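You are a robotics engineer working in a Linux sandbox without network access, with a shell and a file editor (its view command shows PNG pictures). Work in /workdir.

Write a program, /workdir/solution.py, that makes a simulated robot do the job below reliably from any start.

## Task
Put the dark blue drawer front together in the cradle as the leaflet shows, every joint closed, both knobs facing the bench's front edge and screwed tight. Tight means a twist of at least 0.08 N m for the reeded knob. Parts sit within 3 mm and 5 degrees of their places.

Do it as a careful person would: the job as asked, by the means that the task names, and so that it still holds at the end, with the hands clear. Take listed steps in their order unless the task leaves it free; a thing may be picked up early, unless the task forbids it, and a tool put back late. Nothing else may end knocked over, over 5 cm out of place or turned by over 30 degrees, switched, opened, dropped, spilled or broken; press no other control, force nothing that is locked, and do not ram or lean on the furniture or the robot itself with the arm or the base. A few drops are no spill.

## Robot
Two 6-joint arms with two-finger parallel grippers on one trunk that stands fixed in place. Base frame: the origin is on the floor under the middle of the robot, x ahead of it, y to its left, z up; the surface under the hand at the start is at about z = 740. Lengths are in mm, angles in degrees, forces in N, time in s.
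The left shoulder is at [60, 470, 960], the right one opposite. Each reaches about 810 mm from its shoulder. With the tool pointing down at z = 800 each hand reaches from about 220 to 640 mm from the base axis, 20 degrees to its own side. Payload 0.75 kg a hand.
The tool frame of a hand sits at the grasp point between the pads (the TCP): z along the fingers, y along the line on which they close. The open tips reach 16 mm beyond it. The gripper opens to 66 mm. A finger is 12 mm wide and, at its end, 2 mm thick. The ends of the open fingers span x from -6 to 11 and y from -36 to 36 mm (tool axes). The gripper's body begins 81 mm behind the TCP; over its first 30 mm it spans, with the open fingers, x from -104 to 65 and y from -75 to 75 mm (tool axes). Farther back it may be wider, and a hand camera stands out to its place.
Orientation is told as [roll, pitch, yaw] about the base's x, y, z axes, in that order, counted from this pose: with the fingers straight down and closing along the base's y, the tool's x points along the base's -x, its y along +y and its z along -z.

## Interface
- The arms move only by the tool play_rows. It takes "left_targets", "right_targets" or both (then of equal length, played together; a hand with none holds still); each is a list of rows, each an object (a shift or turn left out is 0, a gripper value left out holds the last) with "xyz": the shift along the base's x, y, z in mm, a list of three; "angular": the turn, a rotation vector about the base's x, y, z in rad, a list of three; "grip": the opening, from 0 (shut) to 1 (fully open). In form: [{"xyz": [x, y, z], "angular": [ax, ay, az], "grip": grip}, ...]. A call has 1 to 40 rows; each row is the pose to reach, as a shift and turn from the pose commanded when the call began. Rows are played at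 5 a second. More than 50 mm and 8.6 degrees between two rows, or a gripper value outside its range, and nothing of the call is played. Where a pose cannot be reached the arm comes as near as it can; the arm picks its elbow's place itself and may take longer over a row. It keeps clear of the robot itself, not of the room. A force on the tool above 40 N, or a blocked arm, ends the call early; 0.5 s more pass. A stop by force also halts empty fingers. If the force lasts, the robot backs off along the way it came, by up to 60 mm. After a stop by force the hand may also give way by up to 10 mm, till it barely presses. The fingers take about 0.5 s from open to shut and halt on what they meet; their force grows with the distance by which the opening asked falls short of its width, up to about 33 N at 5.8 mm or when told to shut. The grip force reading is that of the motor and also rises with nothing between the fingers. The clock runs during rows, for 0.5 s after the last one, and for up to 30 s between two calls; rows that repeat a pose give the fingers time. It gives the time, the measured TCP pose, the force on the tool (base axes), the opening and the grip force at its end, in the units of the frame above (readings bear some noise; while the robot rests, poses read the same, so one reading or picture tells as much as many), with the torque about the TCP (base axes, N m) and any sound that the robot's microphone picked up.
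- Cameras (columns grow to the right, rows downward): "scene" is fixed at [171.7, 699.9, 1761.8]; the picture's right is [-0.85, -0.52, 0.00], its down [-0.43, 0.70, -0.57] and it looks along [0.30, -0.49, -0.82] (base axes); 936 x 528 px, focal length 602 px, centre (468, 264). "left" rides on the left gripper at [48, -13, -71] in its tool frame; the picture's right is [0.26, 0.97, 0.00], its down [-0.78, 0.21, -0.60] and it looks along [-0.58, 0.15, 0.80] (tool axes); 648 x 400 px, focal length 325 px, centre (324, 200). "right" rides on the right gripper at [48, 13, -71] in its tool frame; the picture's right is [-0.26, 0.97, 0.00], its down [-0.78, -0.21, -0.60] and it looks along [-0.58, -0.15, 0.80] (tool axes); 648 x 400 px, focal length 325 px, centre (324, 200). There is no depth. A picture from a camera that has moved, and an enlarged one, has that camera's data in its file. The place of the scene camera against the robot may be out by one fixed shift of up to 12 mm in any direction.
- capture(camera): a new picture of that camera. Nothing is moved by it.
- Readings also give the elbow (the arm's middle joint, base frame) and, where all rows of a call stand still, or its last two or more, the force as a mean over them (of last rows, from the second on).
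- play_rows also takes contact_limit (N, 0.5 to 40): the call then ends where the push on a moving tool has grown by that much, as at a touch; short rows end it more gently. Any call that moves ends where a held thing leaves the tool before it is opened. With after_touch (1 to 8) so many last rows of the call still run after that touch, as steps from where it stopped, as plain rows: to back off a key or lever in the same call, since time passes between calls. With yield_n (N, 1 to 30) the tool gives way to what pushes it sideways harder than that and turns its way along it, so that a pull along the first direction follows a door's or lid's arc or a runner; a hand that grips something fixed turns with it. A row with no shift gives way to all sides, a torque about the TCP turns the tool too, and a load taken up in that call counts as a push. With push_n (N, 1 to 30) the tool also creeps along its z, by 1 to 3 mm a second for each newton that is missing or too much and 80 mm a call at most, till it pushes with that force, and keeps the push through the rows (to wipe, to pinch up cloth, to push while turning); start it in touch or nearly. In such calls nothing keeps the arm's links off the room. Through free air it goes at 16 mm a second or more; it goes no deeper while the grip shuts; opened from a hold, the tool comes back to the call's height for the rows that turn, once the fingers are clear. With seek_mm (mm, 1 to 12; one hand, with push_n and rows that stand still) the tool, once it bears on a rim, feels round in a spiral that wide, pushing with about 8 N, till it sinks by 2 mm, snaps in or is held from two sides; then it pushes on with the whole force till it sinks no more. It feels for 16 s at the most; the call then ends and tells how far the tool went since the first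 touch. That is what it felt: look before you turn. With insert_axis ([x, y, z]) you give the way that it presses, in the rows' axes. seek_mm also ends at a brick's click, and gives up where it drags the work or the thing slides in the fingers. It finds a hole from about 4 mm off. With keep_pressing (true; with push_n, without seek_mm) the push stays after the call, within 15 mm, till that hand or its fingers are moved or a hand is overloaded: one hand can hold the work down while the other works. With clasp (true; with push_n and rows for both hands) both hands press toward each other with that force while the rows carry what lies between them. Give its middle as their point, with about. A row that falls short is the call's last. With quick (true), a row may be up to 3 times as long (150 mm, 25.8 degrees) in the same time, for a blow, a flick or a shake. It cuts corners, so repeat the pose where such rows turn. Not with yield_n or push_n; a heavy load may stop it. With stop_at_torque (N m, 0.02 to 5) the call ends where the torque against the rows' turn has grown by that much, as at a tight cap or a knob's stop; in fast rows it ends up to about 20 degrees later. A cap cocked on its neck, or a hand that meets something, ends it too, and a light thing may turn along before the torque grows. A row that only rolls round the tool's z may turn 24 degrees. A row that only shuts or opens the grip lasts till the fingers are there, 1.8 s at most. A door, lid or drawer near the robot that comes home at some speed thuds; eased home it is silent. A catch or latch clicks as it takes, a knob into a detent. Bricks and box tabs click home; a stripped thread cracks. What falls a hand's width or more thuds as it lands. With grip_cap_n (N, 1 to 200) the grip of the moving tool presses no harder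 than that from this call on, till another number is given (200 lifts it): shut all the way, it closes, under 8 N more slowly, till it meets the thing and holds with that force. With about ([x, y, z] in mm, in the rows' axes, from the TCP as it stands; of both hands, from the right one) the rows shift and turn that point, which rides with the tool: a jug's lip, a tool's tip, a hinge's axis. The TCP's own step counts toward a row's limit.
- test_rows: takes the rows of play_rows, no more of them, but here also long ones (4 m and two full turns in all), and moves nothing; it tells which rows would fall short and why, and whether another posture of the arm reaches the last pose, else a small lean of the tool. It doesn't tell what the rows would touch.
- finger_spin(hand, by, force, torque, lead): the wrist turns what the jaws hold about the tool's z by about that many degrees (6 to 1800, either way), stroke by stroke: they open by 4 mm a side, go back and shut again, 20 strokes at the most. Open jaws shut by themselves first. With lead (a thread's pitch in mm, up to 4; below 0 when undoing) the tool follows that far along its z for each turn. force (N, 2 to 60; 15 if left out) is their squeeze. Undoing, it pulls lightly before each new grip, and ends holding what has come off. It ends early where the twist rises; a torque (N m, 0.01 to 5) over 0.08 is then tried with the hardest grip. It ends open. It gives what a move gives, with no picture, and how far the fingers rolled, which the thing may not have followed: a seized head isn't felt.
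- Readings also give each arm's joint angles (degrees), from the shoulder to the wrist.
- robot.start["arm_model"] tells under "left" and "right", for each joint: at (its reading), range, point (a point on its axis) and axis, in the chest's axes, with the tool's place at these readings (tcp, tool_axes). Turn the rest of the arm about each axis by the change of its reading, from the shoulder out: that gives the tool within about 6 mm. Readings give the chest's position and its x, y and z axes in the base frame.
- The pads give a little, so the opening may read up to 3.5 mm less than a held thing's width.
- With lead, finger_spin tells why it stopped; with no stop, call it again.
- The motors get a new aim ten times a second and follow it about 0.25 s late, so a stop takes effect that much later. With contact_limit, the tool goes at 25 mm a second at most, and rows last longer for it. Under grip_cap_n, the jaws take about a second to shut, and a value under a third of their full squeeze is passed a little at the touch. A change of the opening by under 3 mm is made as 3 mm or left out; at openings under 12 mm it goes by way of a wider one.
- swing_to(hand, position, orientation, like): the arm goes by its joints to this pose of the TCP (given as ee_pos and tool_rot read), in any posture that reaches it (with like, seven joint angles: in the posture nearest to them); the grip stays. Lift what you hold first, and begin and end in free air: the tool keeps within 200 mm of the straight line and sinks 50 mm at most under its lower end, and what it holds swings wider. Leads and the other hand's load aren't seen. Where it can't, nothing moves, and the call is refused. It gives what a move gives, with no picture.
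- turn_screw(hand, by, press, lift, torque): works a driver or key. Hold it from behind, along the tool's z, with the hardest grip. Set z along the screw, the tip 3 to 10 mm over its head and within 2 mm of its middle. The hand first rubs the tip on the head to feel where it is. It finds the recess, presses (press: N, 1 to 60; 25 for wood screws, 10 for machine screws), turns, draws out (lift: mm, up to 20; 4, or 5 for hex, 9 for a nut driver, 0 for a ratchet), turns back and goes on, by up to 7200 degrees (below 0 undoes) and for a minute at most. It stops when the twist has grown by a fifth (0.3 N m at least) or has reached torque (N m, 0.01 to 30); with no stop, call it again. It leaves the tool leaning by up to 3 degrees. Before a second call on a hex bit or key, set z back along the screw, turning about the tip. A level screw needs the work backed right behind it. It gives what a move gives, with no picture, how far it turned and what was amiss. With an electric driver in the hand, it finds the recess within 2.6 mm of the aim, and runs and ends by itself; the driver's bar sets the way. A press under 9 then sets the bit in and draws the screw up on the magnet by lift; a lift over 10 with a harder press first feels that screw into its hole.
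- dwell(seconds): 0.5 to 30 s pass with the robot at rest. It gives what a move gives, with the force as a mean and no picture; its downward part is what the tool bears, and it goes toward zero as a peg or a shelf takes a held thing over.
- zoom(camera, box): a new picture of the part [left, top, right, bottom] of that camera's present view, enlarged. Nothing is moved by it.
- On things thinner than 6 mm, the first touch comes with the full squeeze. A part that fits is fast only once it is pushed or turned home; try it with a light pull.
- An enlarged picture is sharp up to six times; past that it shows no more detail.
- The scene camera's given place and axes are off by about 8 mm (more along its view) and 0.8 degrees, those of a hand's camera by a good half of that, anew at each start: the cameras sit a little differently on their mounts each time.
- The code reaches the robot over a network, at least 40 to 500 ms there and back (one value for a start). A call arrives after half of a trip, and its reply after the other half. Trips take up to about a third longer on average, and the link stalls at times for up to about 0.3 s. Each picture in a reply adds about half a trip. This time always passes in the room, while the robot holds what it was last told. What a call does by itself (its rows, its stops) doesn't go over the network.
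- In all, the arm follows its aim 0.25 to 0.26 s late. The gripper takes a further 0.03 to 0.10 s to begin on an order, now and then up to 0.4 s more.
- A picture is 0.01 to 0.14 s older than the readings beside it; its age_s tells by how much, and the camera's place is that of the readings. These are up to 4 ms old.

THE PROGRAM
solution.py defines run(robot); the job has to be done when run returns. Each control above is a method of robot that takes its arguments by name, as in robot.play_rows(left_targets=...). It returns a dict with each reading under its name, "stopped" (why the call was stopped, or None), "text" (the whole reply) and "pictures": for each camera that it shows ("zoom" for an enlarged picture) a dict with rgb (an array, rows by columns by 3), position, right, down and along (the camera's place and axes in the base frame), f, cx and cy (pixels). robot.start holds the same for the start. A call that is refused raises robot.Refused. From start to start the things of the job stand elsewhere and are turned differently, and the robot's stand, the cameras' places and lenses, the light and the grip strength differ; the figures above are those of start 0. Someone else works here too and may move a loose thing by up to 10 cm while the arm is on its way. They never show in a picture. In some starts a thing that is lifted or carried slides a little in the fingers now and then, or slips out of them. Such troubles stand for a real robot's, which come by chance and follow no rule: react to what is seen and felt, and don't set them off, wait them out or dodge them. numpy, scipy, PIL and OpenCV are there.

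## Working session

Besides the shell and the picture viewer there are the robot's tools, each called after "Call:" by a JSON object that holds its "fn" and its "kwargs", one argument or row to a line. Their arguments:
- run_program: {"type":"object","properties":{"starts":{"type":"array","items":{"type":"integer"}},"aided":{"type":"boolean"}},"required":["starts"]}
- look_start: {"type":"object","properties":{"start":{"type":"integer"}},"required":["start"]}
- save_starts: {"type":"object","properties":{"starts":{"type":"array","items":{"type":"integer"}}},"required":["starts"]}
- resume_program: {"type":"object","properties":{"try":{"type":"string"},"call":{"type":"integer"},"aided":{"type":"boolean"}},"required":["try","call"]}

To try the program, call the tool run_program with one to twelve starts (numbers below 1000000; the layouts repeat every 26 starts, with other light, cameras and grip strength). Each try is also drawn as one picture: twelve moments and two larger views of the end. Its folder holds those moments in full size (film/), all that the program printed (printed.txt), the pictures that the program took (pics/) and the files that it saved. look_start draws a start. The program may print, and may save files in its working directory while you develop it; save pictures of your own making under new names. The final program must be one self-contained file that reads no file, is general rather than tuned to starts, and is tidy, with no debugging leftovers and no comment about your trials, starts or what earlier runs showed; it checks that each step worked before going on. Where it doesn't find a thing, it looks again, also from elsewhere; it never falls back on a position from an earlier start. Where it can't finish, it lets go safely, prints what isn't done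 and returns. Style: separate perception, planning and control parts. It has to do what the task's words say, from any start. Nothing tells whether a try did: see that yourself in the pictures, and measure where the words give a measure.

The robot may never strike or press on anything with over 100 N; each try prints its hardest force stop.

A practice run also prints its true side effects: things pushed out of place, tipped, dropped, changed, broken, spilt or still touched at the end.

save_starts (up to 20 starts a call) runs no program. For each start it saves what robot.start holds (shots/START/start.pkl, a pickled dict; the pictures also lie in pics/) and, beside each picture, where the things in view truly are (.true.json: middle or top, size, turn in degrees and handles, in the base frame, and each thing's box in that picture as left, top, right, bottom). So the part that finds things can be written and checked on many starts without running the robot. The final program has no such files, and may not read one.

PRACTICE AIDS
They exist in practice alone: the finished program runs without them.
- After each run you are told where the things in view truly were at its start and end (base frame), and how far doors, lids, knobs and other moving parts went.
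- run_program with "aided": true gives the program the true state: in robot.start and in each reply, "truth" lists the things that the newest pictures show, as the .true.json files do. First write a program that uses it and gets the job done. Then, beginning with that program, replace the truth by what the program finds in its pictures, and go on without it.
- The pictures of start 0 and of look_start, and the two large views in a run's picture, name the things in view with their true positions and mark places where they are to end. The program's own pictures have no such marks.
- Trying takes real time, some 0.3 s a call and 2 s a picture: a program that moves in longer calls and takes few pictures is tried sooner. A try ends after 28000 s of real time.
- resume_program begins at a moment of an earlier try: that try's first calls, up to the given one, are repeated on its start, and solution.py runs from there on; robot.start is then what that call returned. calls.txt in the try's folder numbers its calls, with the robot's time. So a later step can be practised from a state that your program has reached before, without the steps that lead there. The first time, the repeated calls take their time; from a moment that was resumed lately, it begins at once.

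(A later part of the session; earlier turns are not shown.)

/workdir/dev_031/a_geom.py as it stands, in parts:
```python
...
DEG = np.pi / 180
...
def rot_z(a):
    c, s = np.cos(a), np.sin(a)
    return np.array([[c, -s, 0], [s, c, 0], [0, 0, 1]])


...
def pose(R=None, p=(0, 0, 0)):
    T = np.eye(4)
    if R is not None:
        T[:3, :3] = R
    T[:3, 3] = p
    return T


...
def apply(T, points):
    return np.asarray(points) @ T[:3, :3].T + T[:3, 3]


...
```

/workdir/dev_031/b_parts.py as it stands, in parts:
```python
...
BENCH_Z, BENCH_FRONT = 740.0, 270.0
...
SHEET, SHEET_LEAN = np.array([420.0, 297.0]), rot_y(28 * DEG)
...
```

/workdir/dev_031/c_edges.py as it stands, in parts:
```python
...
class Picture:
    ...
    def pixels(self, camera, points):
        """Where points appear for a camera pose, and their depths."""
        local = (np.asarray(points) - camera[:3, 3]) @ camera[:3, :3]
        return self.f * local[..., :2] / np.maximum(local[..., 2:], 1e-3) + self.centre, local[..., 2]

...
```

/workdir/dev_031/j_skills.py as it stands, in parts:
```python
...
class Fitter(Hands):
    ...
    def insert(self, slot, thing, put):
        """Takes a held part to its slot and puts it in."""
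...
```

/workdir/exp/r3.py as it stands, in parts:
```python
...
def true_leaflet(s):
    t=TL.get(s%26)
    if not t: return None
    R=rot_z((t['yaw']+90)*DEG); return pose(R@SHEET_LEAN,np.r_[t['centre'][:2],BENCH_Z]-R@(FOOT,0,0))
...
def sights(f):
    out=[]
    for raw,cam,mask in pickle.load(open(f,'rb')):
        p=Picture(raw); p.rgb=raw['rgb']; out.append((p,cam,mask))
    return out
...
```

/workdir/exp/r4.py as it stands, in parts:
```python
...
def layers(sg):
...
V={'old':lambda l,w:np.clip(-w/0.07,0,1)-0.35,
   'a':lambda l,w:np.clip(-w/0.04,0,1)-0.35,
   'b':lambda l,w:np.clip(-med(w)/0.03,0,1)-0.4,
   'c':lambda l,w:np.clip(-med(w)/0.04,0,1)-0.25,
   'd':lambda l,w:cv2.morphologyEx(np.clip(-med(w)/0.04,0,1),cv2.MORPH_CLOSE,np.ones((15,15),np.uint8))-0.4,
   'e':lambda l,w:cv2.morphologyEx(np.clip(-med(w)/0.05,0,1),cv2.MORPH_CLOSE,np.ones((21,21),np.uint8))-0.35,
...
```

```bash
cd /workdir && cat > exp/r5.py <<'EOF'
import sys; sys.path.insert(0,'/workdir/exp')
from r4 import *
def est2(L,fn,keep,scales,turns=range(-30,31,12)):
    maps=[(p,c,cv2.blur((fn(l,w)*free).astype(np.float32),(7,7))) for p,c,l,w,free in L]
    def marks(places):
        turn,scores=places[:,2:]*DEG,0
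        points=np.dstack([places[:,:1]+np.cos(turn)*x-np.sin(turn)*y,places[:,1:2]+np.sin(turn)*x+np.cos(turn)*y,0*turn+z+BENCH_Z])
        for picture,camera,paper in maps:
            px,depth=picture.pixels(camera,points.astype(np.float32))
            scores=scores+(cv2.remap(paper,px.astype(np.float32),None,cv2.INTER_LINEAR)*(depth>0))@weights
        return scores
    grid=np.array(list(itertools.product([0],np.arange(-250,251,25)*1.0,np.arange(-37,335,24.7))))
    inside=(np.abs(grid[:,1])<SHEET[0]/2)&(np.abs(grid[:,2]-SHEET[1]/2)<SHEET[1]/2)
    (x,y,z),weights=SHEET_LEAN@grid.T,np.where(inside,1,-1)/inside.sum()
    places=np.array(list(itertools.product(range(480,860,30),range(-690,700,45),turns)),float)
    for scale in scales:
        places=np.unique(places.round(2),axis=0)
        best=places[np.argsort(-marks(places))[:keep]]
        places=np.vstack([p+scale*np.array([15,22,6])*(np.indices((3,3,3)).reshape(3,-1).T-1) for p in best])
    s=marks(places); return places[s.argmax()],s.max()
if __name__=='__main__':
    R=collections.defaultdict(list); c=np.array([(0,-210,0),(0,210,0)])
    for f in sorted(glob.glob('/tmp/sights/*.pkl')):
        s=int(f.split('start')[1][:-4]); L=layers(sights(f))
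        for k in ('old','a'):
          for keep,scales in ((4,(1,.5,.25,.12)),(30,(1,1,.5,.5,.25,.12))):
            (x,y,t),sc=est2(L,V[k],keep,scales); R[k,keep].append((s,apply(pose(rot_z(t*DEG),(x,y,740)),c)[:,:2].ravel(),sc))
            if s in (124,148): print(s,k,keep,round(x),round(y),round(t,1),round(sc,3))
    for k,rows in R.items():
        E=[]
        for s,p,sc in rows:
            T=true_leaflet(s); ref=apply(T,c)[:,:2].ravel() if T is not None else np.median([q for kk in R for s2,q,_ in R[kk] if s2%26==s%26],axis=0)
            E.append(p-ref)
        E=np.array(E); m=np.abs(E).max(1); o=np.argsort(-m)[:5]
        print(k,'mean',E.mean(0).round(),'sd',E.std(0).round(),'worst',[(rows[i][0],int(m[i])) for i in o],'least score %.2f'%min(r[2] for r in rows))
EOF
time python3 exp/r5.py
```

```text
124 old 4 606 362 15.7 1.241
124 old 30 606 362 15.7 1.241
124 a 4 606 362 15.7 1.284
124 a 30 606 362 15.7 1.284
148 old 4 619 405 2.2 0.61
148 old 30 619 405 2.2 0.61
148 a 4 619 405 2.2 1.03
148 a 30 579 427 -9.0 1.038
('old', 4) mean [6. 1. 0. 1.] sd [17.  6.  7.  6.] worst [(124, 99), (148, 76), (114, 17), (143, 16), (76, 16)] least score 0.61
('old', 30) mean [6. 1. 0. 1.] sd [17.  6.  7.  6.] worst [(124, 99), (148, 76), (114, 17), (143, 16), (76, 16)] least score 0.61
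('a', 4) mean [ 5.  2. -1.  2.] sd [17.  6.  7.  6.] worst [(124, 99), (148, 76), (114, 17), (89, 17), (143, 16)] least score 1.03
('a', 30) mean [ 3.  2. -1.  2.] sd [14.  6.  7.  6.] worst [(124, 99), (85, 18), (114, 17), (143, 16), (89, 16)] least score 1.04
real	1m35.953s
user	1m29.917s
sys	0m5.645s
```

```bash
cd /workdir && cat dev/j_skills.py
```

```text
# ======================================================================================
# Control: taking, passing on and fitting parts
# ======================================================================================


class Fitter(Hands):
    """The skills of the job. Each checks its outcome and raises a Setback if that is wrong."""

    PADS = np.array([(0, 0, 12), (0, 0, -12), (0, 12, 0)], float)
    KNOB_CLEAR, LIGHT_GRIP, FIRM_GRIP = 39.0, 8, 14
    STEADYING_PUSH, LEANING_PUSH, LEAN_BACK = 12.0, 1.0, 16.0
    SNUG_TWIST, LASTING_TWIST, TIGHT_TWIST = 0.1, 0.17, 0.27

    def find(self, cameras, thing, focus=None):
        """Measures where a thing is, from the cameras named; those but the first are enlarged to the focus."""
        self.expect([self.view(camera, focus if k else None) for k, camera in enumerate(cameras)], thing)

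    def grasp_of(self, thing):
        return thing.grasp.measured(self.scene.belief.values[thing.name])

    def close_on(self, hand, thing, grasp, cameras):
        """From the end of the grasp's way in: goes in by sight and shuts the fingers."""
        scene = self.scene
        self.find(cameras, thing)
        self.glide(hand, grasp.approach(scene.pose(thing))[1])
        self.find(cameras, thing)
        try:
            tool = grasp.approach(scene.pose(thing))[0]
            self.glide(hand, tool, stride=7)
            self.settle(hand, tool, self.PADS, 1.3, tries=3)
            self.grip(hand, 0)
            if gap(scene.tool(hand), tool)[0] > 7:
                raise Setback(f"the hand doesn't get to the {thing.family}")
            if not grasp.width - 4.2 < scene.opening[hand] < grasp.width + 2.5:
                raise Lost(thing)
        except Setback:
            self.open_and_leave(hand, grasp, scene.pose(thing))
            raise

    def open_and_leave(self, hand, grasp, T):
        self.grip(hand, grasp.opening)
        tools = grasp.approach(T)
        start = self.scene.tool(hand)
        self.glide(hand, *(shifted(start, tool[:3, 3] - tools[0][:3, 3]) for tool in tools[1:]), stride=8)

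    def pick(self, thing, option):
        hand, grasp = option.arm.hand, option.grasp
        self.travel(option.arm, grasp.opening)
        self.close_on(hand, thing, grasp, [hand])
        self.scene.hold(hand, thing, grasp.squared or grasp)
        self.sync()
        self.glide(hand, shifted(self.scene.tool(hand), 45 * EZ), stride=9)
        self.find([hand], thing)

    def pass_on(self, thing, meeting):
        """Hands a part to the other hand."""
        scene, giver, taker, grasp = self.scene, thing.holder, other(thing.holder), meeting.grasp
        self.travel(meeting.arm)
        self.find([giver], thing)
        self.travel(self.arm(taker).reaching(grasp.approach(scene.pose(thing))[2], 6 * DEG), grasp.opening)
        self.close_on(taker, thing, grasp, [taker, giver])
        given, T = self.grasp_of(thing), scene.pose(thing)
        scene.hold(taker, thing, grasp)
        self.open_and_leave(giver, given, T)
        self.find([taker, giver], thing)

    def lay_down(self, thing, option):
        scene, hand = self.scene, thing.holder
        self.travel(self.arm(hand).reaching(shifted(option.pose @ option.grasp.tool, 45 * EZ), 6 * DEG))
        for height in (8, 0):
            with contextlib.suppress(Lost):
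                self.find([hand], thing)
            tool = shifted(option.pose @ self.grasp_of(thing).tool, (height - 1) * EZ)
            self.glide(hand, tool, stride=8, free=height > 0)
        self.ease(hand)
        grasp = self.grasp_of(thing)
        scene.let_go(thing)
        self.open_and_leave(hand, grasp, scene.pose(thing))
        self.find([hand], thing)

    # Fitting a part into its slot

    def aim(self, slot, thing, lift, nudge=0.0, roll=0.0):
        """The tool's pose with the held part so far from home, shifted by the nudge and turned round the way in."""
        poses = self.scene.pose
        socket = slot.upright_socket(poses, poses(self.scene.cradle)) if slot.grooved(lift) else slot.socket(poses)
        return socket @ shifted(slot.raised(lift), nudge) @ pose(rot_x(roll)) @ self.grasp_of(thing).tool

    def offsets(self, slot, thing, nudge=0.0):
        """How far the part's leading points are from home, along the way in and (as vectors) aside; and its turn."""
        T, points = inverse(slot.socket(self.scene.pose)) @ self.scene.pose(thing), slot.leading_points()
        ways = apply(T, points) - apply(slot.offset, points) - nudge
        lifts = -ways @ slot.way
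        return lifts, ways + lifts[:, None] * slot.way, gap(T, slot.offset)[1]

    def joint_points(self, slot, lift):
        """Points that show the part's leading end and what it goes into."""
        base = self.scene.pose(slot.base.thing)
        return np.vstack([apply(base @ slot.raised(lift + more), slot.leading_points()) for more in (0, 10)])

    def watch(self, hand, slot, grasp, anew=False):
        """Puts the free hand's camera where it sees the joint, or sees it from a new side; returns the cameras to use.

        Of a rail, the near end counts most: only an end tells where the rail is along its length.
        """
        arm, base, points = self.arm(hand), self.scene.pose(slot.base.thing), self.joint_points(slot, slot.depth + 6)
        tools = [base @ slot.raised(lift) @ grasp.tool for lift in (0, slot.depth / 2, slot.depth)]
        tools += grasp.approach(base @ slot.offset)[1:]
        tools += [base @ slot.offset @ pose(rot_x(roll)) @ grasp.tool for roll in slot.rolls]
        avoid = [there for tool in tools if (there := arm.reaching(tool, np.pi))]
        if slot.kind is RAIL:
            nearness = SIDE[hand] * points[:, 1]
            points = np.vstack([points] + 5 * [points[nearness > nearness.max() - 8]])
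        if anew:
            across = 1.6 * unit(points.mean(0) - self.scene.belief.pose(self.scene.camera(other(hand)))[:3, 3])
        elif len(slot.guides) == 3:
            across = EX
        else:
            across = unit(points.mean(0) - (tools[2] @ self.scene.belief.values[hand + " camera"])[:3, 3])
        goal = self.viewpoint(other(hand), points, avoid, across=across)
        if not goal:
            self.park(other(hand))
            return [hand, "scene"]
        self.travel(goal, FULL_OPENING)
        return [hand, other(hand)]

    def line_up(self, slot, thing, entry, nudge, cameras):
        """Brings the part's leading end, by sight, just short of an entry. What a groove guides is left to it."""
        guided = slot.grooved(entry + 3.5)
        loose_ways = [slot.way] + guided * [EX]
        for attempt in range(6):
            points = apply(self.scene.belief.values[thing.name], slot.leading_points())
            self.settle(thing.holder, self.aim(slot, thing, entry + 3.5, nudge), points, 0.7, loose_ways)
            self.scene.sway()
            self.find(cameras, thing, self.joint_points(slot, entry))
            lifts, aside, angle = self.offsets(slot, thing, nudge)
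            miss = np.abs(aside[:, 1]) if guided else np.linalg.norm(aside, axis=1)
            square = angle < (1.5 + 2 * guided + 0.3 * attempt) * DEG
            if square and miss.max() < 0.9 + 0.2 * attempt and lifts.max() < entry + 7:
                return

    def push(self, slot, thing, lift, nudge, force):
        """Moves the part on to so far from home, and presses there with a force."""
        way = self.scene.pose(slot.base.thing)[:3, :3] @ slot.way
        self.press(thing.holder, self.aim(slot, thing, lift, nudge), force * way)
        return self.offsets(slot, thing)[0]

    def step_in(self, slot, thing, entry, nudge):
        """Takes the part gently a little past an entry, and more firmly if it seems to be only just in."""
        lift = self.push(slot, thing, entry - 4.5, nudge, 0).max()
        if lift > entry - 2.5:
            lift = self.push(slot, thing, entry - 4.5, nudge, 3).max()
        if entry - 2.5 < lift < entry - 0.5:
            self.push(slot, thing, entry - 6, nudge, 6)

    def push_home(self, slot, thing, force):
        """Pushes the part to its stop, harder where it sticks, and presses it there with a force."""
        lift, extra = self.offsets(slot, thing)[0].mean(), 0
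        while extra < 15:
            target = max(lift - 16, slot.stop)
            before, lift = lift, self.push(slot, thing, target, 0, extra + force * (target == 0)).mean()
            if lift < slot.stop + 2:
                break
            extra += 5 * (before - lift < 2)

    def draw_back(self, slot, thing, lift):
        """Draws a held part straight back till it is so far from home."""
        way = self.scene.pose(slot.base.thing)[:3, :3] @ slot.way * (self.offsets(slot, thing)[0].min() - lift)
        self.glide(thing.holder, shifted(self.scene.tool(thing.holder), way), stride=8)

    def look_round(self, slot, thing, entry, cameras):
        """Puts less trust in what is known, and looks at a joint from where the cameras are and from a new side."""
        self.scene.relax(0.3)
        self.find(cameras, thing, self.joint_points(slot, entry))
        cameras[:] = self.watch(thing.holder, slot, self.grasp_of(thing), anew=True)
        self.find(cameras, thing, self.joint_points(slot, entry))

    def enter(self, slot, thing, cameras):
        """Takes a held part as far into its slot as it goes without being turned, and looks after each step."""
        tries, pushes, entry = dict.fromkeys(slot.entries, 0), 0, slot.depth
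        while True:
            self.scene.sway()
            self.find(cameras, thing, self.joint_points(slot, entry))
            lift = self.offsets(slot, thing)[0].max()
            entry = max((entry for entry in slot.entries if lift > entry - 1.8), default=0)
            thing.identified |= entry < slot.depth
            if pushes and lift < slot.stop + 2 + 0.6 * pushes:
                return
            if pushes == 3 or entry and tries[entry] == len(slot.nudges(entry)):
                raise Setback(f"the {slot.title} won't go in")
            if entry:
                if tries[entry] == 2:
                    self.look_round(slot, thing, entry, cameras)
                nudge = slot.nudges(entry)[tries[entry]]
                tries[entry] += 1
                self.line_up(slot, thing, entry, nudge, cameras)
                self.step_in(slot, thing, entry, nudge)
            else:
                pushes += 1
                self.push_home(slot, thing, 5 * pushes)

    def stand_up(self, slot, thing, cameras):
        """Brings a rail that is home and still held, and the front with it, to where it belongs in the cradle."""
        scene, hand = self.scene, thing.holder
        self.ease(hand)
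        for attempt in range(3):
            home = slot.nominal(scene.pose(scene.cradle))
            if abs(apply(inverse(home), scene.pose(thing)[:3, 3])[0]) < 1 + 0.4 * attempt:
                break
            self.settle(hand, home @ self.grasp_of(thing).tool, self.PADS, 0.6, [EZ])
            scene.sway()
            self.find(cameras, thing)

    def fit(self, slot, thing, cameras):
        """Brings a part that is held before or in its slot home, and lets go of it.

        If that fails it is drawn back, but for a knob that is well on its stud and may have caught the thread.
        """
        scene, hand = self.scene, thing.holder
        try:
            self.enter(slot, thing, cameras)
            if slot.kind is KNOB:
                tools = [self.aim(slot, thing, slot.stop, roll=roll) for roll in slot.rolls]
                self.glide(hand, *tools, stride=25, free=False)
            elif slot.kind is RAIL:
                self.stand_up(slot, thing, cameras)
        except Setback:
            inside = self.offsets(slot, thing)[0].mean() < min(slot.entries) - 4
            if self.grips(hand) and not (inside and slot.kind is KNOB):
                self.draw_back(slot, thing, slot.depth + 14)
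                raise
            if not inside:
                raise
        grasp, T, base = self.grasp_of(thing), scene.pose(thing), slot.base.thing
        scene.seat(thing, base, inverse(scene.pose(base)) @ slot.socket(scene.pose) @ slot.raised(slot.stop))
        slot.thing = thing
        self.ease(hand)
        self.open_and_leave(hand, grasp, T)
        scene.sway()
        self.find(cameras, thing)
        if slot.kind is not KNOB:
            self.check_home(slot)

    def check_home(self, slot):
        lifts, aside, angle = self.offsets(slot, slot.thing)
        if lifts.mean() > 2.5 or lifts.max() > 4 or np.linalg.norm(aside, axis=1).max() > 8 or angle > 6 * DEG:
            raise Setback(f"the {slot.title} isn't home")
        play = spread((0.3, 1.5, 0.7), (2.5, 0.6, 0.5))
        self.scene.belief.observe(slot.thing.frame, slot.base.thing.frame, slot.offset, play)
        slot.fast = True

    def insert(self, slot, thing, put):
        """Takes a held part to its slot and puts it in."""
        hand = thing.holder
        self.scene.turn(thing, inverse(put.turn))
        self.travel(put.arm)
        self.find([hand], thing)
        self.glide(hand, self.aim(slot, thing, slot.depth + 12))
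        self.fit(slot, thing, self.watch(hand, slot, self.grasp_of(thing)))

    def reseat(self, slot):
        """Takes hold of a part that doesn't sit right in its slot, and brings it home."""
        thing = slot.thing
        option = Planner(self.space(), thing, slot).regrasp()
        if not option:
            raise Setback(f"the {slot.title} is out of reach")
        hand = option.arm.hand
        self.travel(option.arm, option.grasp.opening)
        cameras = self.watch(hand, slot, option.grasp)
        self.close_on(hand, thing, option.grasp, cameras)
        self.scene.hold(hand, thing, option.grasp)
        slot.thing = None
        self.sync()
        self.fit(slot, thing, cameras)

    # Screwing a knob tight

    def centre_on(self, hand, slot):
        """Measures a knob on its stud and puts the open fingers round it; returns how far it is from home."""
        scene, knob = self.scene, slot.thing
        self.grip(hand, self.KNOB_CLEAR)
        scene.sway()
        scene.belief.loosen(knob.name, spread((0, 0.7, 0.7), (1, 0.3, 0.3)))
        self.find([hand], knob)
        axes = axes_from(scene.pose(slot.base.thing)[:3, 0], scene.tool(hand)[:3, 1])
        self.settle(hand, pose(axes, apply(scene.pose(knob), -KNOB_GRIP * EX)), self.PADS, 0.9)
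        return self.offsets(slot, knob)[0].mean()

    def twist(self, hand, moves, squeeze):
        """Rolls and grips as told, and returns the twist at the end. After a stop, the front is held down anew."""
        stopped = self.arms.twist(hand, moves, squeeze)
        torque = self.arms.torque(hand)
        self.sync()
        if stopped and self.steadying:
            self.press(self.steadying, self.scene.tool(self.steadying), -self.STEADYING_PUSH * EZ)
        return torque

    def run_down(self, hand, start, end, strokes):
        """Turns a knob by light strokes while the hand stays centred; returns their number, and if it got stiff."""
        centre = self.scene.tool(hand)[:3, 3]
        for count in range(1, strokes + 1):
            torque = self.twist(hand, [(self.KNOB_CLEAR, start), (0, end)], self.LIGHT_GRIP)
            stiff = torque > self.SNUG_TWIST or self.scene.opening[hand] < 20
            if stiff or np.linalg.norm(self.scene.tool(hand)[:3, 3] - centre) > 2.5:
                break
        return count, stiff

    def feel_home(self, hand, start, end):
        """Turns a knob by one stroke in short pieces; True as soon as it gets stiff."""
        self.twist(hand, [(self.KNOB_CLEAR, start), (0, start)], self.FIRM_GRIP)
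        for angle in np.linspace(start, end, int(abs(end - start) / (22 * DEG)) + 2)[1:]:
            before = self.scene.tool(hand)[:3, 3]
            torque = self.twist(hand, [(0, angle)], self.FIRM_GRIP)
            jump = np.linalg.norm(self.scene.tool(hand)[:3, 3] - before)
            if torque > self.SNUG_TWIST + 0.02 or jump > 1.8 or self.scene.opening[hand] < KNOB_WIDTH - 4:
                return True
        return False

    def pull_tight(self, hand, start):
        """Turns a knob on by small steps with the hardest grip; True once it bears a twist that shows it tight."""
        torques = []
        self.twist(hand, [(self.KNOB_CLEAR, start)], HARDEST_GRIP)
        for angle in np.arange(1, 10) * 1.1 * DEG:
            torques.append(self.twist(hand, [(0, start + SIDE[hand] * angle)], HARDEST_GRIP))
            if self.scene.opening[hand] < KNOB_WIDTH - 6 or len(torques) > 3 and max(torques[-2:]) < self.SNUG_TWIST:
                return False
            if len(torques) > 1 and torques[-2] > self.SNUG_TWIST and torques[-1] > self.TIGHT_TWIST:
                return True
        return np.mean(torques[-5:]) > self.LASTING_TWIST

    def screw(self, hand, slot):
        """Screws the knob at hand down its stud and tight. The longer it is stiff, the less its look counts."""
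        strokes, stiffness, lift = 0, 0, self.centre_on(hand, slot)
        start, end = self.space().stroke(self.arm(hand))
        lead = PITCH * max(abs(end - start) / (2 * np.pi), 0.1)
        while strokes * lead < 3 * THREAD:
            if lift < (1.5 + stiffness if stiffness else 0.7) and self.pull_tight(hand, start):
                slot.fast = True
                return
            if lift > THREAD - 0.3:
                self.grip(hand, 0)
                self.glide(hand, self.scene.tool(hand) @ pose(None, min(lift - THREAD + 2, 3) * EZ), free=False)
            free = min(int((lift - 1.5) / lead), 5)
            count, stiff = self.run_down(hand, start, end, free) if free > 0 else (1, self.feel_home(hand, start, end))
            strokes, stiffness, lift = strokes + count, stiff * (stiffness + 1), self.centre_on(hand, slot)
        raise Setback(f"the {slot.title} doesn't get tight")

    def steady(self, option, rail, cameras):
        """Takes hold of the top rail, stands the front upright and holds it down."""
        scene, hand = self.scene, option.arm.hand
        self.travel(option.arm, option.grasp.opening)
        scene.sway()
        self.close_on(hand, rail.thing, option.grasp, cameras)
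        self.steadying = hand
        target = tool = rail.nominal(scene.pose(scene.cradle)) @ option.grasp.tool
        self.settle(hand, tool, self.PADS, 0.8, [EZ])
        for _ in range(3):
            self.press(hand, target, -self.STEADYING_PUSH * EZ)
            miss = (scene.tool(hand) - tool)[:3, 3] * (1, 1, 0)
            if np.linalg.norm(miss) < 1.2:
                break
            target = shifted(target, -miss)
        scene.sway()

    def release(self, option, rail):
        """Takes the steadying hand off the top rail, and leaves the front upright.

        One finger leans the front back, so that its foot slides up to the front cheeks, and lets it down gently.
        """
        hand, grasp, home = option.arm.hand, option.grasp, rail.nominal(self.scene.pose(self.scene.cradle))
        self.steadying = None
        try:
            self.ease(hand)
            self.grip(hand, grasp.opening)
            self.press(hand, shifted(home @ grasp.tool, self.LEAN_BACK * EX), self.LEANING_PUSH * EX, stride=3)
            self.glide(hand, home @ grasp.tool, stride=2)
        finally:
            self.grip(hand, grasp.opening)
            self.glide(hand, *grasp.approach(home)[1:], stride=8)
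        self.scene.sway()

    def straighten(self, rail):
        """Stands the front upright by the middle of its top rail."""
        holder = cheapest(rail_hold(self.space(), rail.thing, hand, self.room.middle) for hand in SIDE)
        if not holder:
            raise Setback(f"the {rail.title} is out of reach")
        try:
            self.steady(holder, rail, [holder.arm.hand, other(holder.arm.hand)])
        finally:
            if self.steadying:
                self.release(holder, rail)

    def tighten(self, slot, rail):
        """Screws a knob tight that sits on its stud, while the other hand steadies the front if it can."""
        scene, knob = self.scene, slot.thing
        turner, holder = screwing(self.space(), slot, rail.thing, scene.pose(scene.cradle))
        if not turner:
            raise Setback(f"the {slot.title} is out of reach")
        hand = turner.arm.hand
        self.travel(turner.arm, self.KNOB_CLEAR)
        try:
            if holder:
                self.steady(holder, rail, [other(hand), hand])
                if np.abs(self.arm(hand).q - turner.arm.q).max() > 5 * DEG:
                    self.travel(turner.arm, self.KNOB_CLEAR)
            self.find([hand], knob)
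            self.glide(hand, turner.grasp.approach(scene.pose(slot.base.thing) @ slot.raised(THREAD))[1])
            try:
                self.screw(hand, slot)
            finally:
                T = scene.pose(knob)
                self.open_and_leave(hand, turner.grasp.measured(inverse(scene.tool(hand)) @ T), T)
        finally:
            if self.steadying:
                self.release(holder, rail)
```

```bash
cd /workdir && cat dev/k_job.py && cat dev/i_hands.py
```

```text
# ======================================================================================
# Control: the job
# ======================================================================================


class Job(Fitter):
    """Follows the leaflet's steps."""

    PIECES_OF_WORK, SETBACKS, CORRECTIONS = 70, 16, 3

    def __init__(self, robot):
        super().__init__(robot)
        self.steps = assembly()
        self.slots, self.top = [slot for step in self.steps[1:] for slot in step], self.steps[-2][0]
        self.failures = self.reseatings = self.straightenings = 0
        self.stale, self.faults, self.moved = False, [], set()
        for hand in SIDE:
            self.scene.place_camera(hand, self.scene.view(hand, robot.start["pictures"][hand]))

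    def take_stock(self):
        """Finds every thing's place, and which way round it lies."""
        if self.stale or self.scene.missing():
            self.stale = False
            self.survey()
        self.identify()

    def strike_out(self):
        """Opens the slots again whose parts are gone from them."""
        self.steps[0][0].thing = self.scene.cradle
        for slot in self.slots:
            if slot.thing not in self.scene.things:
                slot.thing, slot.fast = None, False

    def move_aside(self, thing, slot=None):
        """Lays a held part down where it can be taken for a slot, or else where it is out of the way."""
        space, cradle = self.space(), self.scene.pose(self.scene.cradle)
        if not slot:
            space = built(space, [slot for slot in self.slots if slot.kind is not KNOB], cradle)
        option = Planner(space, thing, slot).resting_place(thing.holder, self.grasp_of(thing), self.is_bare)
        if not option:
            raise Setback(f"there is no room to lay the {thing.family} down")
        self.moved.add(thing)
        self.lay_down(thing, option)

    def clear_away(self, things):
        """Moves the first of some loose parts that can be taken out of the way; False if none can."""
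        for thing in things:
            option = Planner(self.space(), thing).best_pick()
            if option:
                self.pick(thing, option)
                self.move_aside(thing)
                return True
        return False

    def fill(self, slots):
        """Fills one of some slots, unless a part first has to be moved away that they would shut in."""
        scene, space, kind = self.scene, self.space(), slots[0].kind
        trapped = [thing for thing in scene.loose()
                   if thing not in self.moved and shut_in(space, thing, slots, scene.pose(scene.cradle))]
        parts = [thing for thing in trapped if thing.kind is kind][:1]
        stuck = [thing for thing in trapped if thing not in parts]
        if self.clear_away(stuck):
            return
        parts = parts or [thing for thing in scene.loose() if thing.kind is kind]
        options = [Option(option.cost, option.arm, option.grasp, slot=slot, thing=thing)
                   for slot, thing in itertools.product(slots, parts)
                   if (option := Planner(space, thing, slot).best_pick())]
        choice = cheapest(options)
        if stuck or not choice:
            if self.clear_away(part for thing in stuck or parts for part in obstacles(space, thing)):
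                return
        if not choice:
            self.room.widen()
            raise Setback(f"no part for the {slots[0].title} can be taken")
        self.pick(choice.thing, choice)
        self.deliver(choice.thing, sorted(slots, key=lambda slot: slot is not choice.slot))

    def deliver(self, thing, slots):
        """Puts a held part into one of some slots, if need be by the other hand, or else lays it down."""
        slots = [slot for slot in slots if slot.kind is thing.kind and not slot.thing]
        for _ in range(2):
            planners = [Planner(self.space(), thing, slot) for slot in slots]
            for planner in planners:
                put = planner.put(thing.holder, self.grasp_of(thing), STRETCH)
                if put:
                    return self.insert(planner.slot, thing, put)
            meetings = (planner.handover(thing.holder, self.grasp_of(thing)) for planner in planners)
            meeting = next(filter(None, meetings), None)
            if not meeting:
                break
            self.pass_on(thing, meeting)
        self.move_aside(thing, *slots[:1])

    def next_slots(self):
        """The slots of the first step that aren't done."""
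        return next(filter(None, ([slot for slot in step if not slot.fast] for step in self.steps[1:])), [])

    def inspect(self):
        """Looks at the front from both ends; returns the slots that gape, those out of place, and its lean in mm."""
        scene, slots = self.scene, [slot for slot in self.slots if slot.thing]
        cradle = scene.pose(scene.cradle)
        for hand, s in SIDE.items():
            points = apply(cradle, list(itertools.product([-12], (-60 * s, -180 * s), (35, 120, 200))))
            goal = self.viewpoint(hand, points, facing=unit((-1, -1.2 * s, 0.7)), nearest=220)
            self.travel(goal, FULL_OPENING) if goal else self.park(hand)
        for slot in slots:
            scene.belief.loosen(slot.thing.name, spread(0.4, 0.6))
        scene.sway()
        self.expect([self.view(hand) for hand in SIDE], self.top.thing)
        cradle, gaping, astray = scene.pose(scene.cradle), [], []
        for slot in slots:
            distance, angle = gap(scene.pose(slot.thing), slot.nominal(cradle))
            if slot.kind is RAIL and self.offsets(slot, slot.thing)[0].max() > 2.2:
                gaping.append(slot)
            if distance > (3 if slot.kind is RAIL else 4) or angle > 5 * DEG:
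                astray.append(slot)
        return gaping, astray, abs(apply(inverse(cradle), scene.pose(self.top.thing)[:3, 3])[0])

    def check_front(self):
        """Inspects the front, and corrects what can be corrected; it is then inspected again."""
        gaping, astray, lean = self.inspect()
        if gaping and self.reseatings < self.CORRECTIONS:
            self.reseatings += 1
            self.top.fast = False
        elif (astray or lean > 2) and not self.next_slots() and self.straightenings < self.CORRECTIONS:
            self.straightenings += 1
            self.straighten(self.top)
        else:
            self.faults = gaping + astray

    def advance(self):
        """Does the next piece of work; returns whether there is none left."""
        self.strike_out()
        for hand in SIDE:
            if self.scene.held(hand):
                self.deliver(self.scene.held(hand), self.next_slots() if self.failures < 3 else [])
                return False
        slots = self.next_slots()
        slack = next((slot for slot in slots if slot.thing), None)
        if self.stale or self.scene.missing() or self.scene.identify():
            self.take_stock()
        elif self.faults is None and self.top.fast:
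            self.check_front()
        elif slack and slack.kind is KNOB:
            self.faults = None
            self.tighten(slack, self.top)
        elif slack:
            self.reseat(slack)
        elif slots:
            self.fill(slots)
        else:
            return True
        return False

    def recover(self, trouble):
        """Forgets what has turned out to be wrong; after two failures in a row, all is looked over again."""
        print(f"Setback: {trouble}")
        self.failures += 1
        self.stale = self.failures > 1
        for hand in filter(self.scene.held, SIDE):
            self.grip(hand, 0)
            if not self.grips(hand):
                self.scene.remove(self.scene.held(hand))
        if isinstance(trouble, Lost) and trouble.thing in self.scene.loose():
            self.scene.remove(trouble.thing)
        self.sync()

    def attempt(self, work):
        """Does some work and returns its result, or None after a setback."""
        try:
            return work()
        except (Setback, self.robot.Refused, np.linalg.LinAlgError) as trouble:
            self.recover(trouble)
            return None

    def carry_out(self):
        setbacks = 0
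        for _ in range(self.PIECES_OF_WORK):
            finished = self.attempt(self.advance)
            if finished is None:
                setbacks += 1
            else:
                self.failures = 0
            if finished or setbacks == self.SETBACKS:
                break
        for thing in filter(None, map(self.scene.held, SIDE)):
            self.attempt(lambda: self.move_aside(thing))
        for hand in 2 * list(SIDE):
            self.attempt(lambda: self.park(hand))

    def report(self):
        undone = [slot.title for slot in self.slots if not slot.fast or slot in (self.faults or [])]
        if undone:
            return "Not done: " + ", ".join(undone)
        return "The drawer front is done." if self.faults is not None else "Not done: the last check"


def run(robot):
    job = Job(robot)
    job.carry_out()
    print(job.report())


# ======================================================================================
# Control: moving and looking
# ======================================================================================


class Setback(Exception):
    """Something didn't go as planned."""


class Lost(Setback):
    """A part isn't where it was taken to be."""

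    def __init__(self, thing):
        super().__init__(f"the {thing.family} isn't where it should be")
        self.thing = thing


class Hands:
    """Moves the arms through the scene and keeps the scene up to date."""

    def __init__(self, robot):
        self.robot, self.arms, self.scene = robot, Arms(robot), Scene(robot.start)
        self.lenses = {camera: Picture(raw) for camera, raw in robot.start["pictures"].items()}
        self.leaflet = self.bare = self.steadying = None
        self.room = Room(np.mean([tool_reading(robot.start, hand)[1, 3] for hand in SIDE]))
        self.sync()

    def sync(self):
        self.scene.read(self.arms.q, self.arms.opening)
        for hand, drive in self.arms.drives.items():
            drive.load = self.scene.load(hand)

    def arm(self, hand):
        """The arm as it truly stands."""
        scene, thing = self.scene, self.scene.held(hand)
        tool, values = scene.tools[hand], scene.belief.values
        cargo = (thing.kind, values[thing.name]) if thing else ()
        return Arm(hand, tool.q + tool.slack(values, tool.torques), values[hand][10:], scene.opening[hand], *cargo)

    def space(self):
        things = {thing: self.scene.pose(thing) for thing in self.scene.things if not thing.holder}
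        for thing in self.scene.loose():
            sunk = BENCH_Z - apply(things[thing], thing.kind.shape.points)[:, 2].min()
            things[thing] = shifted(things[thing], max(sunk, 0) * EZ)
        return Workspace(things, [self.arm(hand) for hand in SIDE], self.room)

    def grips(self, hand):
        """Whether the fingers' opening bears out that the hand holds something."""
        thing = self.scene.held(hand)
        return bool(thing) and self.scene.opening[hand] > max(thing.grasp.width - 5, 1.2)

    # Moves

    def follow(self, paths, opening=None, **options):
        """Plays paths of joint readings. A stop is a setback, unless the arm only falls a little short of the end."""
        stopped = self.arms.follow(paths, dict.fromkeys(paths, opening), **options)
        self.sync()
        for hand in paths:
            if self.scene.held(hand) and not self.grips(hand):
                raise Lost(self.scene.held(hand))
        left = max(np.abs(path[-1] - self.arms.q[hand]).max() for hand, path in paths.items())
        if stopped and not (stopped == Arms.SHORT and left < 5 * DEG):
            raise Setback(f"the arm was stopped: {stopped}")

    def travel(self, goal, opening=None):
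        """Takes an arm through free air to a posture, with the other one out of its way."""
        if not goal:
            raise Setback("a pose is out of reach")
        hand = goal.hand
        busy = self.scene.held(other(hand)) or self.steadying == other(hand)
        for margin in [AT_WORK + 3] if busy else [IN_TRANSIT, AT_WORK]:
            arm, space = self.arm(hand), self.space()
            arm = arm.holding(max(arm.opening, opening or 0), arm.kind, arm.hold)
            spare = np.minimum(space.with_arms().clearance(arm.at(goal.q)), margin)
            route = (space.clearance(arm.at(goal.q)) >= spare).all() and space.route(arm, goal.q)
            if route:
                slack = arm.q - self.arms.q[hand]
                path = [q - slack for q in joint_path(arm.q, route, 38 if arm.kind else 50)]
                return self.follow({hand: path}, opening)
            if margin is IN_TRANSIT:
                self.park(other(hand))
        raise Setback(f"there is no way for the {hand} arm")

    def park(self, hand):
        arm = self.arm(hand)
        goal = arm.reaching(pose(TOOL_DOWN, (300, shoulder(hand)[1], 1030)))
        if np.abs(goal.q - arm.q).max() < 3 * DEG:
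            return
        route = self.space().route(arm, goal.q)
        if not route:
            raise Setback(f"the {hand} arm can't get clear")
        self.follow({hand: [q - arm.q + self.arms.q[hand] for q in joint_path(arm.q, route, 50)]})

    def line(self, hand, tools, stride):
        """Joint readings along straight lines through some tool poses."""
        path, start = [], self.scene.tool(hand)
        for end in tools:
            distance, angle = gap(start, end)
            count = int(max(distance, 200 * angle) / stride) + 1
            path += [self.scene.readings_for(hand, blend(start, end, k / count)) for k in range(1, count + 1)]
            start = end
        if any(q is None for q in path) or np.abs(np.diff([self.arms.q[hand]] + path, axis=0)).max() > 30 * DEG:
            raise Setback(f"the {hand} arm can't reach")
        return path

    def glide(self, hand, *tools, stride=12, **options):
        self.follow({hand: self.line(hand, tools, stride)}, **options)

    def settle(self, hand, tool, points, tolerance, ways=(), tries=5):
        """Brings some points (in tool axes) to within a tolerance of a tool pose; along `ways`, thrice that."""
        weights = np.eye(3) - sum(np.outer(way, way) for way in ways) * 2 / 3
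        for attempt in range(tries):
            miss = np.linalg.norm((apply(self.scene.tool(hand), points) - apply(tool, points)) @ weights, axis=1).max()
            if miss < tolerance * (1 + 0.2 * attempt):
                return
            self.glide(hand, tool)

    def press(self, hand, tool, force, stride=6):
        """Goes toward a pose in touch with something, and presses there with a force."""
        path = self.line(hand, [tool], stride)
        lead = self.arms.drives[hand].lead(path[-1], force, tool[:3, 3])
        self.follow({hand: path + [path[-1] + lead]}, free=False)

    def ease(self, hand):
        """Takes the push off the arm where it stands."""
        self.arms.drives[hand].q = self.arms.q[hand]
        self.follow({hand: [self.arms.q[hand]]}, free=False)

    def grip(self, hand, opening):
        """Opens or shuts the fingers. A stop by force halts them, so they are then told once more."""
        for _ in range(2):
            if not self.arms.play({hand: [self.arms.drives[hand].aim] * 2}, {hand: opening}, grip_cap_n=HARDEST_GRIP):
                break
        self.sync()

    # Looks

    def view(self, camera, focus=None, lasting=False):
        """A new view; it is enlarged to the points in focus if they are small in it."""
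        if focus is not None:
            lens = self.lenses[camera]
            pixels, depth = lens.pixels(self.scene.belief.pose(self.scene.camera(camera)), focus)
            size = lens.size * max((np.ptp(pixels, axis=0) + 90 * lens.f / abs(depth.mean())) / lens.size).clip(0.2, 1)
            corner = np.clip((pixels.min(0) + pixels.max(0) - size) / 2, 0, lens.size - size)
            if size[0] < 0.75 * lens.size[0]:
                raw = self.robot.zoom(camera=camera, box=np.r_[corner, corner + size].astype(int).tolist())
                return self.scene.view(camera, raw["pictures"]["zoom"], True, lasting)
        return self.scene.view(camera, self.robot.capture(camera=camera)["pictures"][camera], False, lasting)

    def expect(self, views, thing):
        """Takes in some views, which must show a thing about where it is taken to be."""
        before = self.scene.pose(thing)
        if self.scene.track(views, [thing]):
            raise Lost(thing)
        if gap(before, self.scene.pose(thing))[1] > (65 if thing.holder or thing.placed else 25) * DEG:
            raise Setback(f"the {thing.family} is turned otherwise than it seemed to be")

    def hidden_share(self, arm, eye, points):
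        """The share of some points that a camera on this arm, in another posture, wouldn't see."""
        scene = self.scene
        tools = {**scene.tools, arm.hand: ToolFrame(arm.hand, arm.hand + " play",
                                                    arm.q - self.arm(arm.hand).q + self.arms.q[arm.hand], 0)}
        placed = [(scene.belief.pose(frame), shape) for frame, shape in scene.bodies() + scene.robot_bodies(tools)]
        depth = first_hits(eye, points - eye, placed)[0]
        camera = arm.tool @ scene.belief.values[arm.hand + " camera"]
        lens = self.lenses[arm.hand]
        pixels, ahead = lens.pixels(camera, points)
        return np.mean((depth < 1 - 6 / np.linalg.norm(points - eye, axis=1)) | ~lens.shows(pixels, 10) | (ahead < 0))

    def viewpoint(self, hand, points, avoid=(), **wishes):
        space, mount = self.space(), self.scene.belief.values[hand + " camera"]
        return viewpoint(space.with_arms(*space.arms, *avoid), self.arm(hand), mount, points,
                         lambda arm, eye: self.hidden_share(arm, eye, points), **wishes)

    def lookout(self, hand, x, y, turn):
        """The arm over a spot of its half of the bench, or as near to that as it comes from its own side."""
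        axes = rot_z(turn * SIDE[hand]) @ rot_y(12 * DEG) @ TOOL_DOWN
        tools = (pose(axes, (x, self.room.middle - SIDE[hand] * (y + more), 1030)) for more in range(0, 150, 25))
        return next(filter(None, map(self.arm(hand).reaching, tools)), None)

    def survey(self):
        """Looks over the whole bench with all three cameras, till everything is found."""
        scene, views = self.scene, []
        for attempt, stops in enumerate((((330, 470), (330, 300), (330, 150)), ((280, 220), (400, 400)),
                                         ((420, 170), (280, 520)))):
            for x, y in stops:
                goals = {hand: goal for hand in SIDE if (goal := self.lookout(hand, x, y, 0.3 * attempt))}
                if scene.things:
                    for goal in goals.values():
                        self.travel(goal, None if scene.held(goal.hand) else FULL_OPENING)
                else:
                    self.follow({hand: joint_path(self.arms.q[hand], [goal.q], 50) for hand, goal in goals.items()})
                views += [self.view(camera, lasting=True) for camera in ["scene"] * (y != 300) + list(SIDE)]
            tied = scene.survey(views)
            if not scene.missing():
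                break
            if len(tied) < len(views) / 2:
                scene.start_over()
        for view, thing in itertools.product(tied, scene.loose("rail") + scene.loose("upright")):
            if not thing.identified:
                scene.read_grooves(view, thing)
        bench = scene.bench_map(tied)
        self.bare = bench.bare(apply(scene.pose(t), t.kind.probes) for t in scene.loose() if t.kind is not PANEL)
        scene.forget_views()
        if scene.missing():
            raise Setback("not found: " + ", ".join(scene.missing()))
        if self.leaflet is None:
            self.leaflet = bench.leaflet()
            used = np.vstack([apply(scene.pose(thing), thing.kind.probes) for thing in scene.things])
            self.room = Room(scene.pose(scene.cradle)[1, 3], self.leaflet, used)

    def is_bare(self, points):
        """Whether the bench under some points was seen to be empty."""
        cells = BenchMap.cells(points)
        return bool((cells >= 0).all() and (cells < self.bare.shape).all() and self.bare[cells[:, 0], cells[:, 1]].all()
                    and points[:, 0].min() > BENCH_FRONT + 5)

    def identify(self):
        """Looks at the narrow faces of rails and uprights till it is known which is which and where the grooves are."""
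        scene, tried = self.scene, []
        while unseen := scene.identify():
            def order(face):
                return tried.count(face), (scene.pose(face[0])[:3, :3] @ scene.narrow_face(*face)[0]) @ (1, 0, -2)

            thing, side = face = min(unseen, key=order)
            if tried.count(face) > 1:
                raise Setback(f"the groove of the {thing.family} can't be made out")
            tried.append(face)
            T, (normal, points) = scene.pose(thing), scene.narrow_face(thing, side)
            normal, points = T[:3, :3] @ normal, apply(T, points[::16, 3:12:2].reshape(-1, 3))
            hands = sorted((hand for hand in SIDE if not scene.held(hand)), key=lambda hand: SIDE[hand] * T[1, 3])
            goals = (self.viewpoint(hand, points, facing=unit(normal + 0.5 * EZ),
                                    suits=lambda way: abs(way @ T[:3, 0]) < 1.45 * way @ normal) for hand in hands)
            goal = next(filter(None, goals), None)
            if goal:
                self.travel(goal, FULL_OPENING)
                view = self.view(goal.hand)
                self.expect([view], thing)
                for part in scene.loose("rail") + scene.loose("upright"):
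                    if not part.identified:
                        scene.read_grooves(view, part)
```

```bash
cd /workdir && python3 exp/r3.py start124 && cp /tmp/a.png /tmp/a124.png && python3 exp/r3.py start148 && cp /tmp/a.png /tmp/a148.png; ls /tmp/sights | grep -E 'start(20|46|72|98|124|18|44|70|96|148)\.pkl'
```

```text
030_start124 20 ([606.0, 362.0], 15.7) [100.   6. -14.  -9.] 0.4s
031_start148 18 ([619.0, 405.0], 2.2) [ 78.   2. -11.  -8.] 0.4s
029_start96.pkl
029_start98.pkl
030_start124.pkl
031_start148.pkl
```

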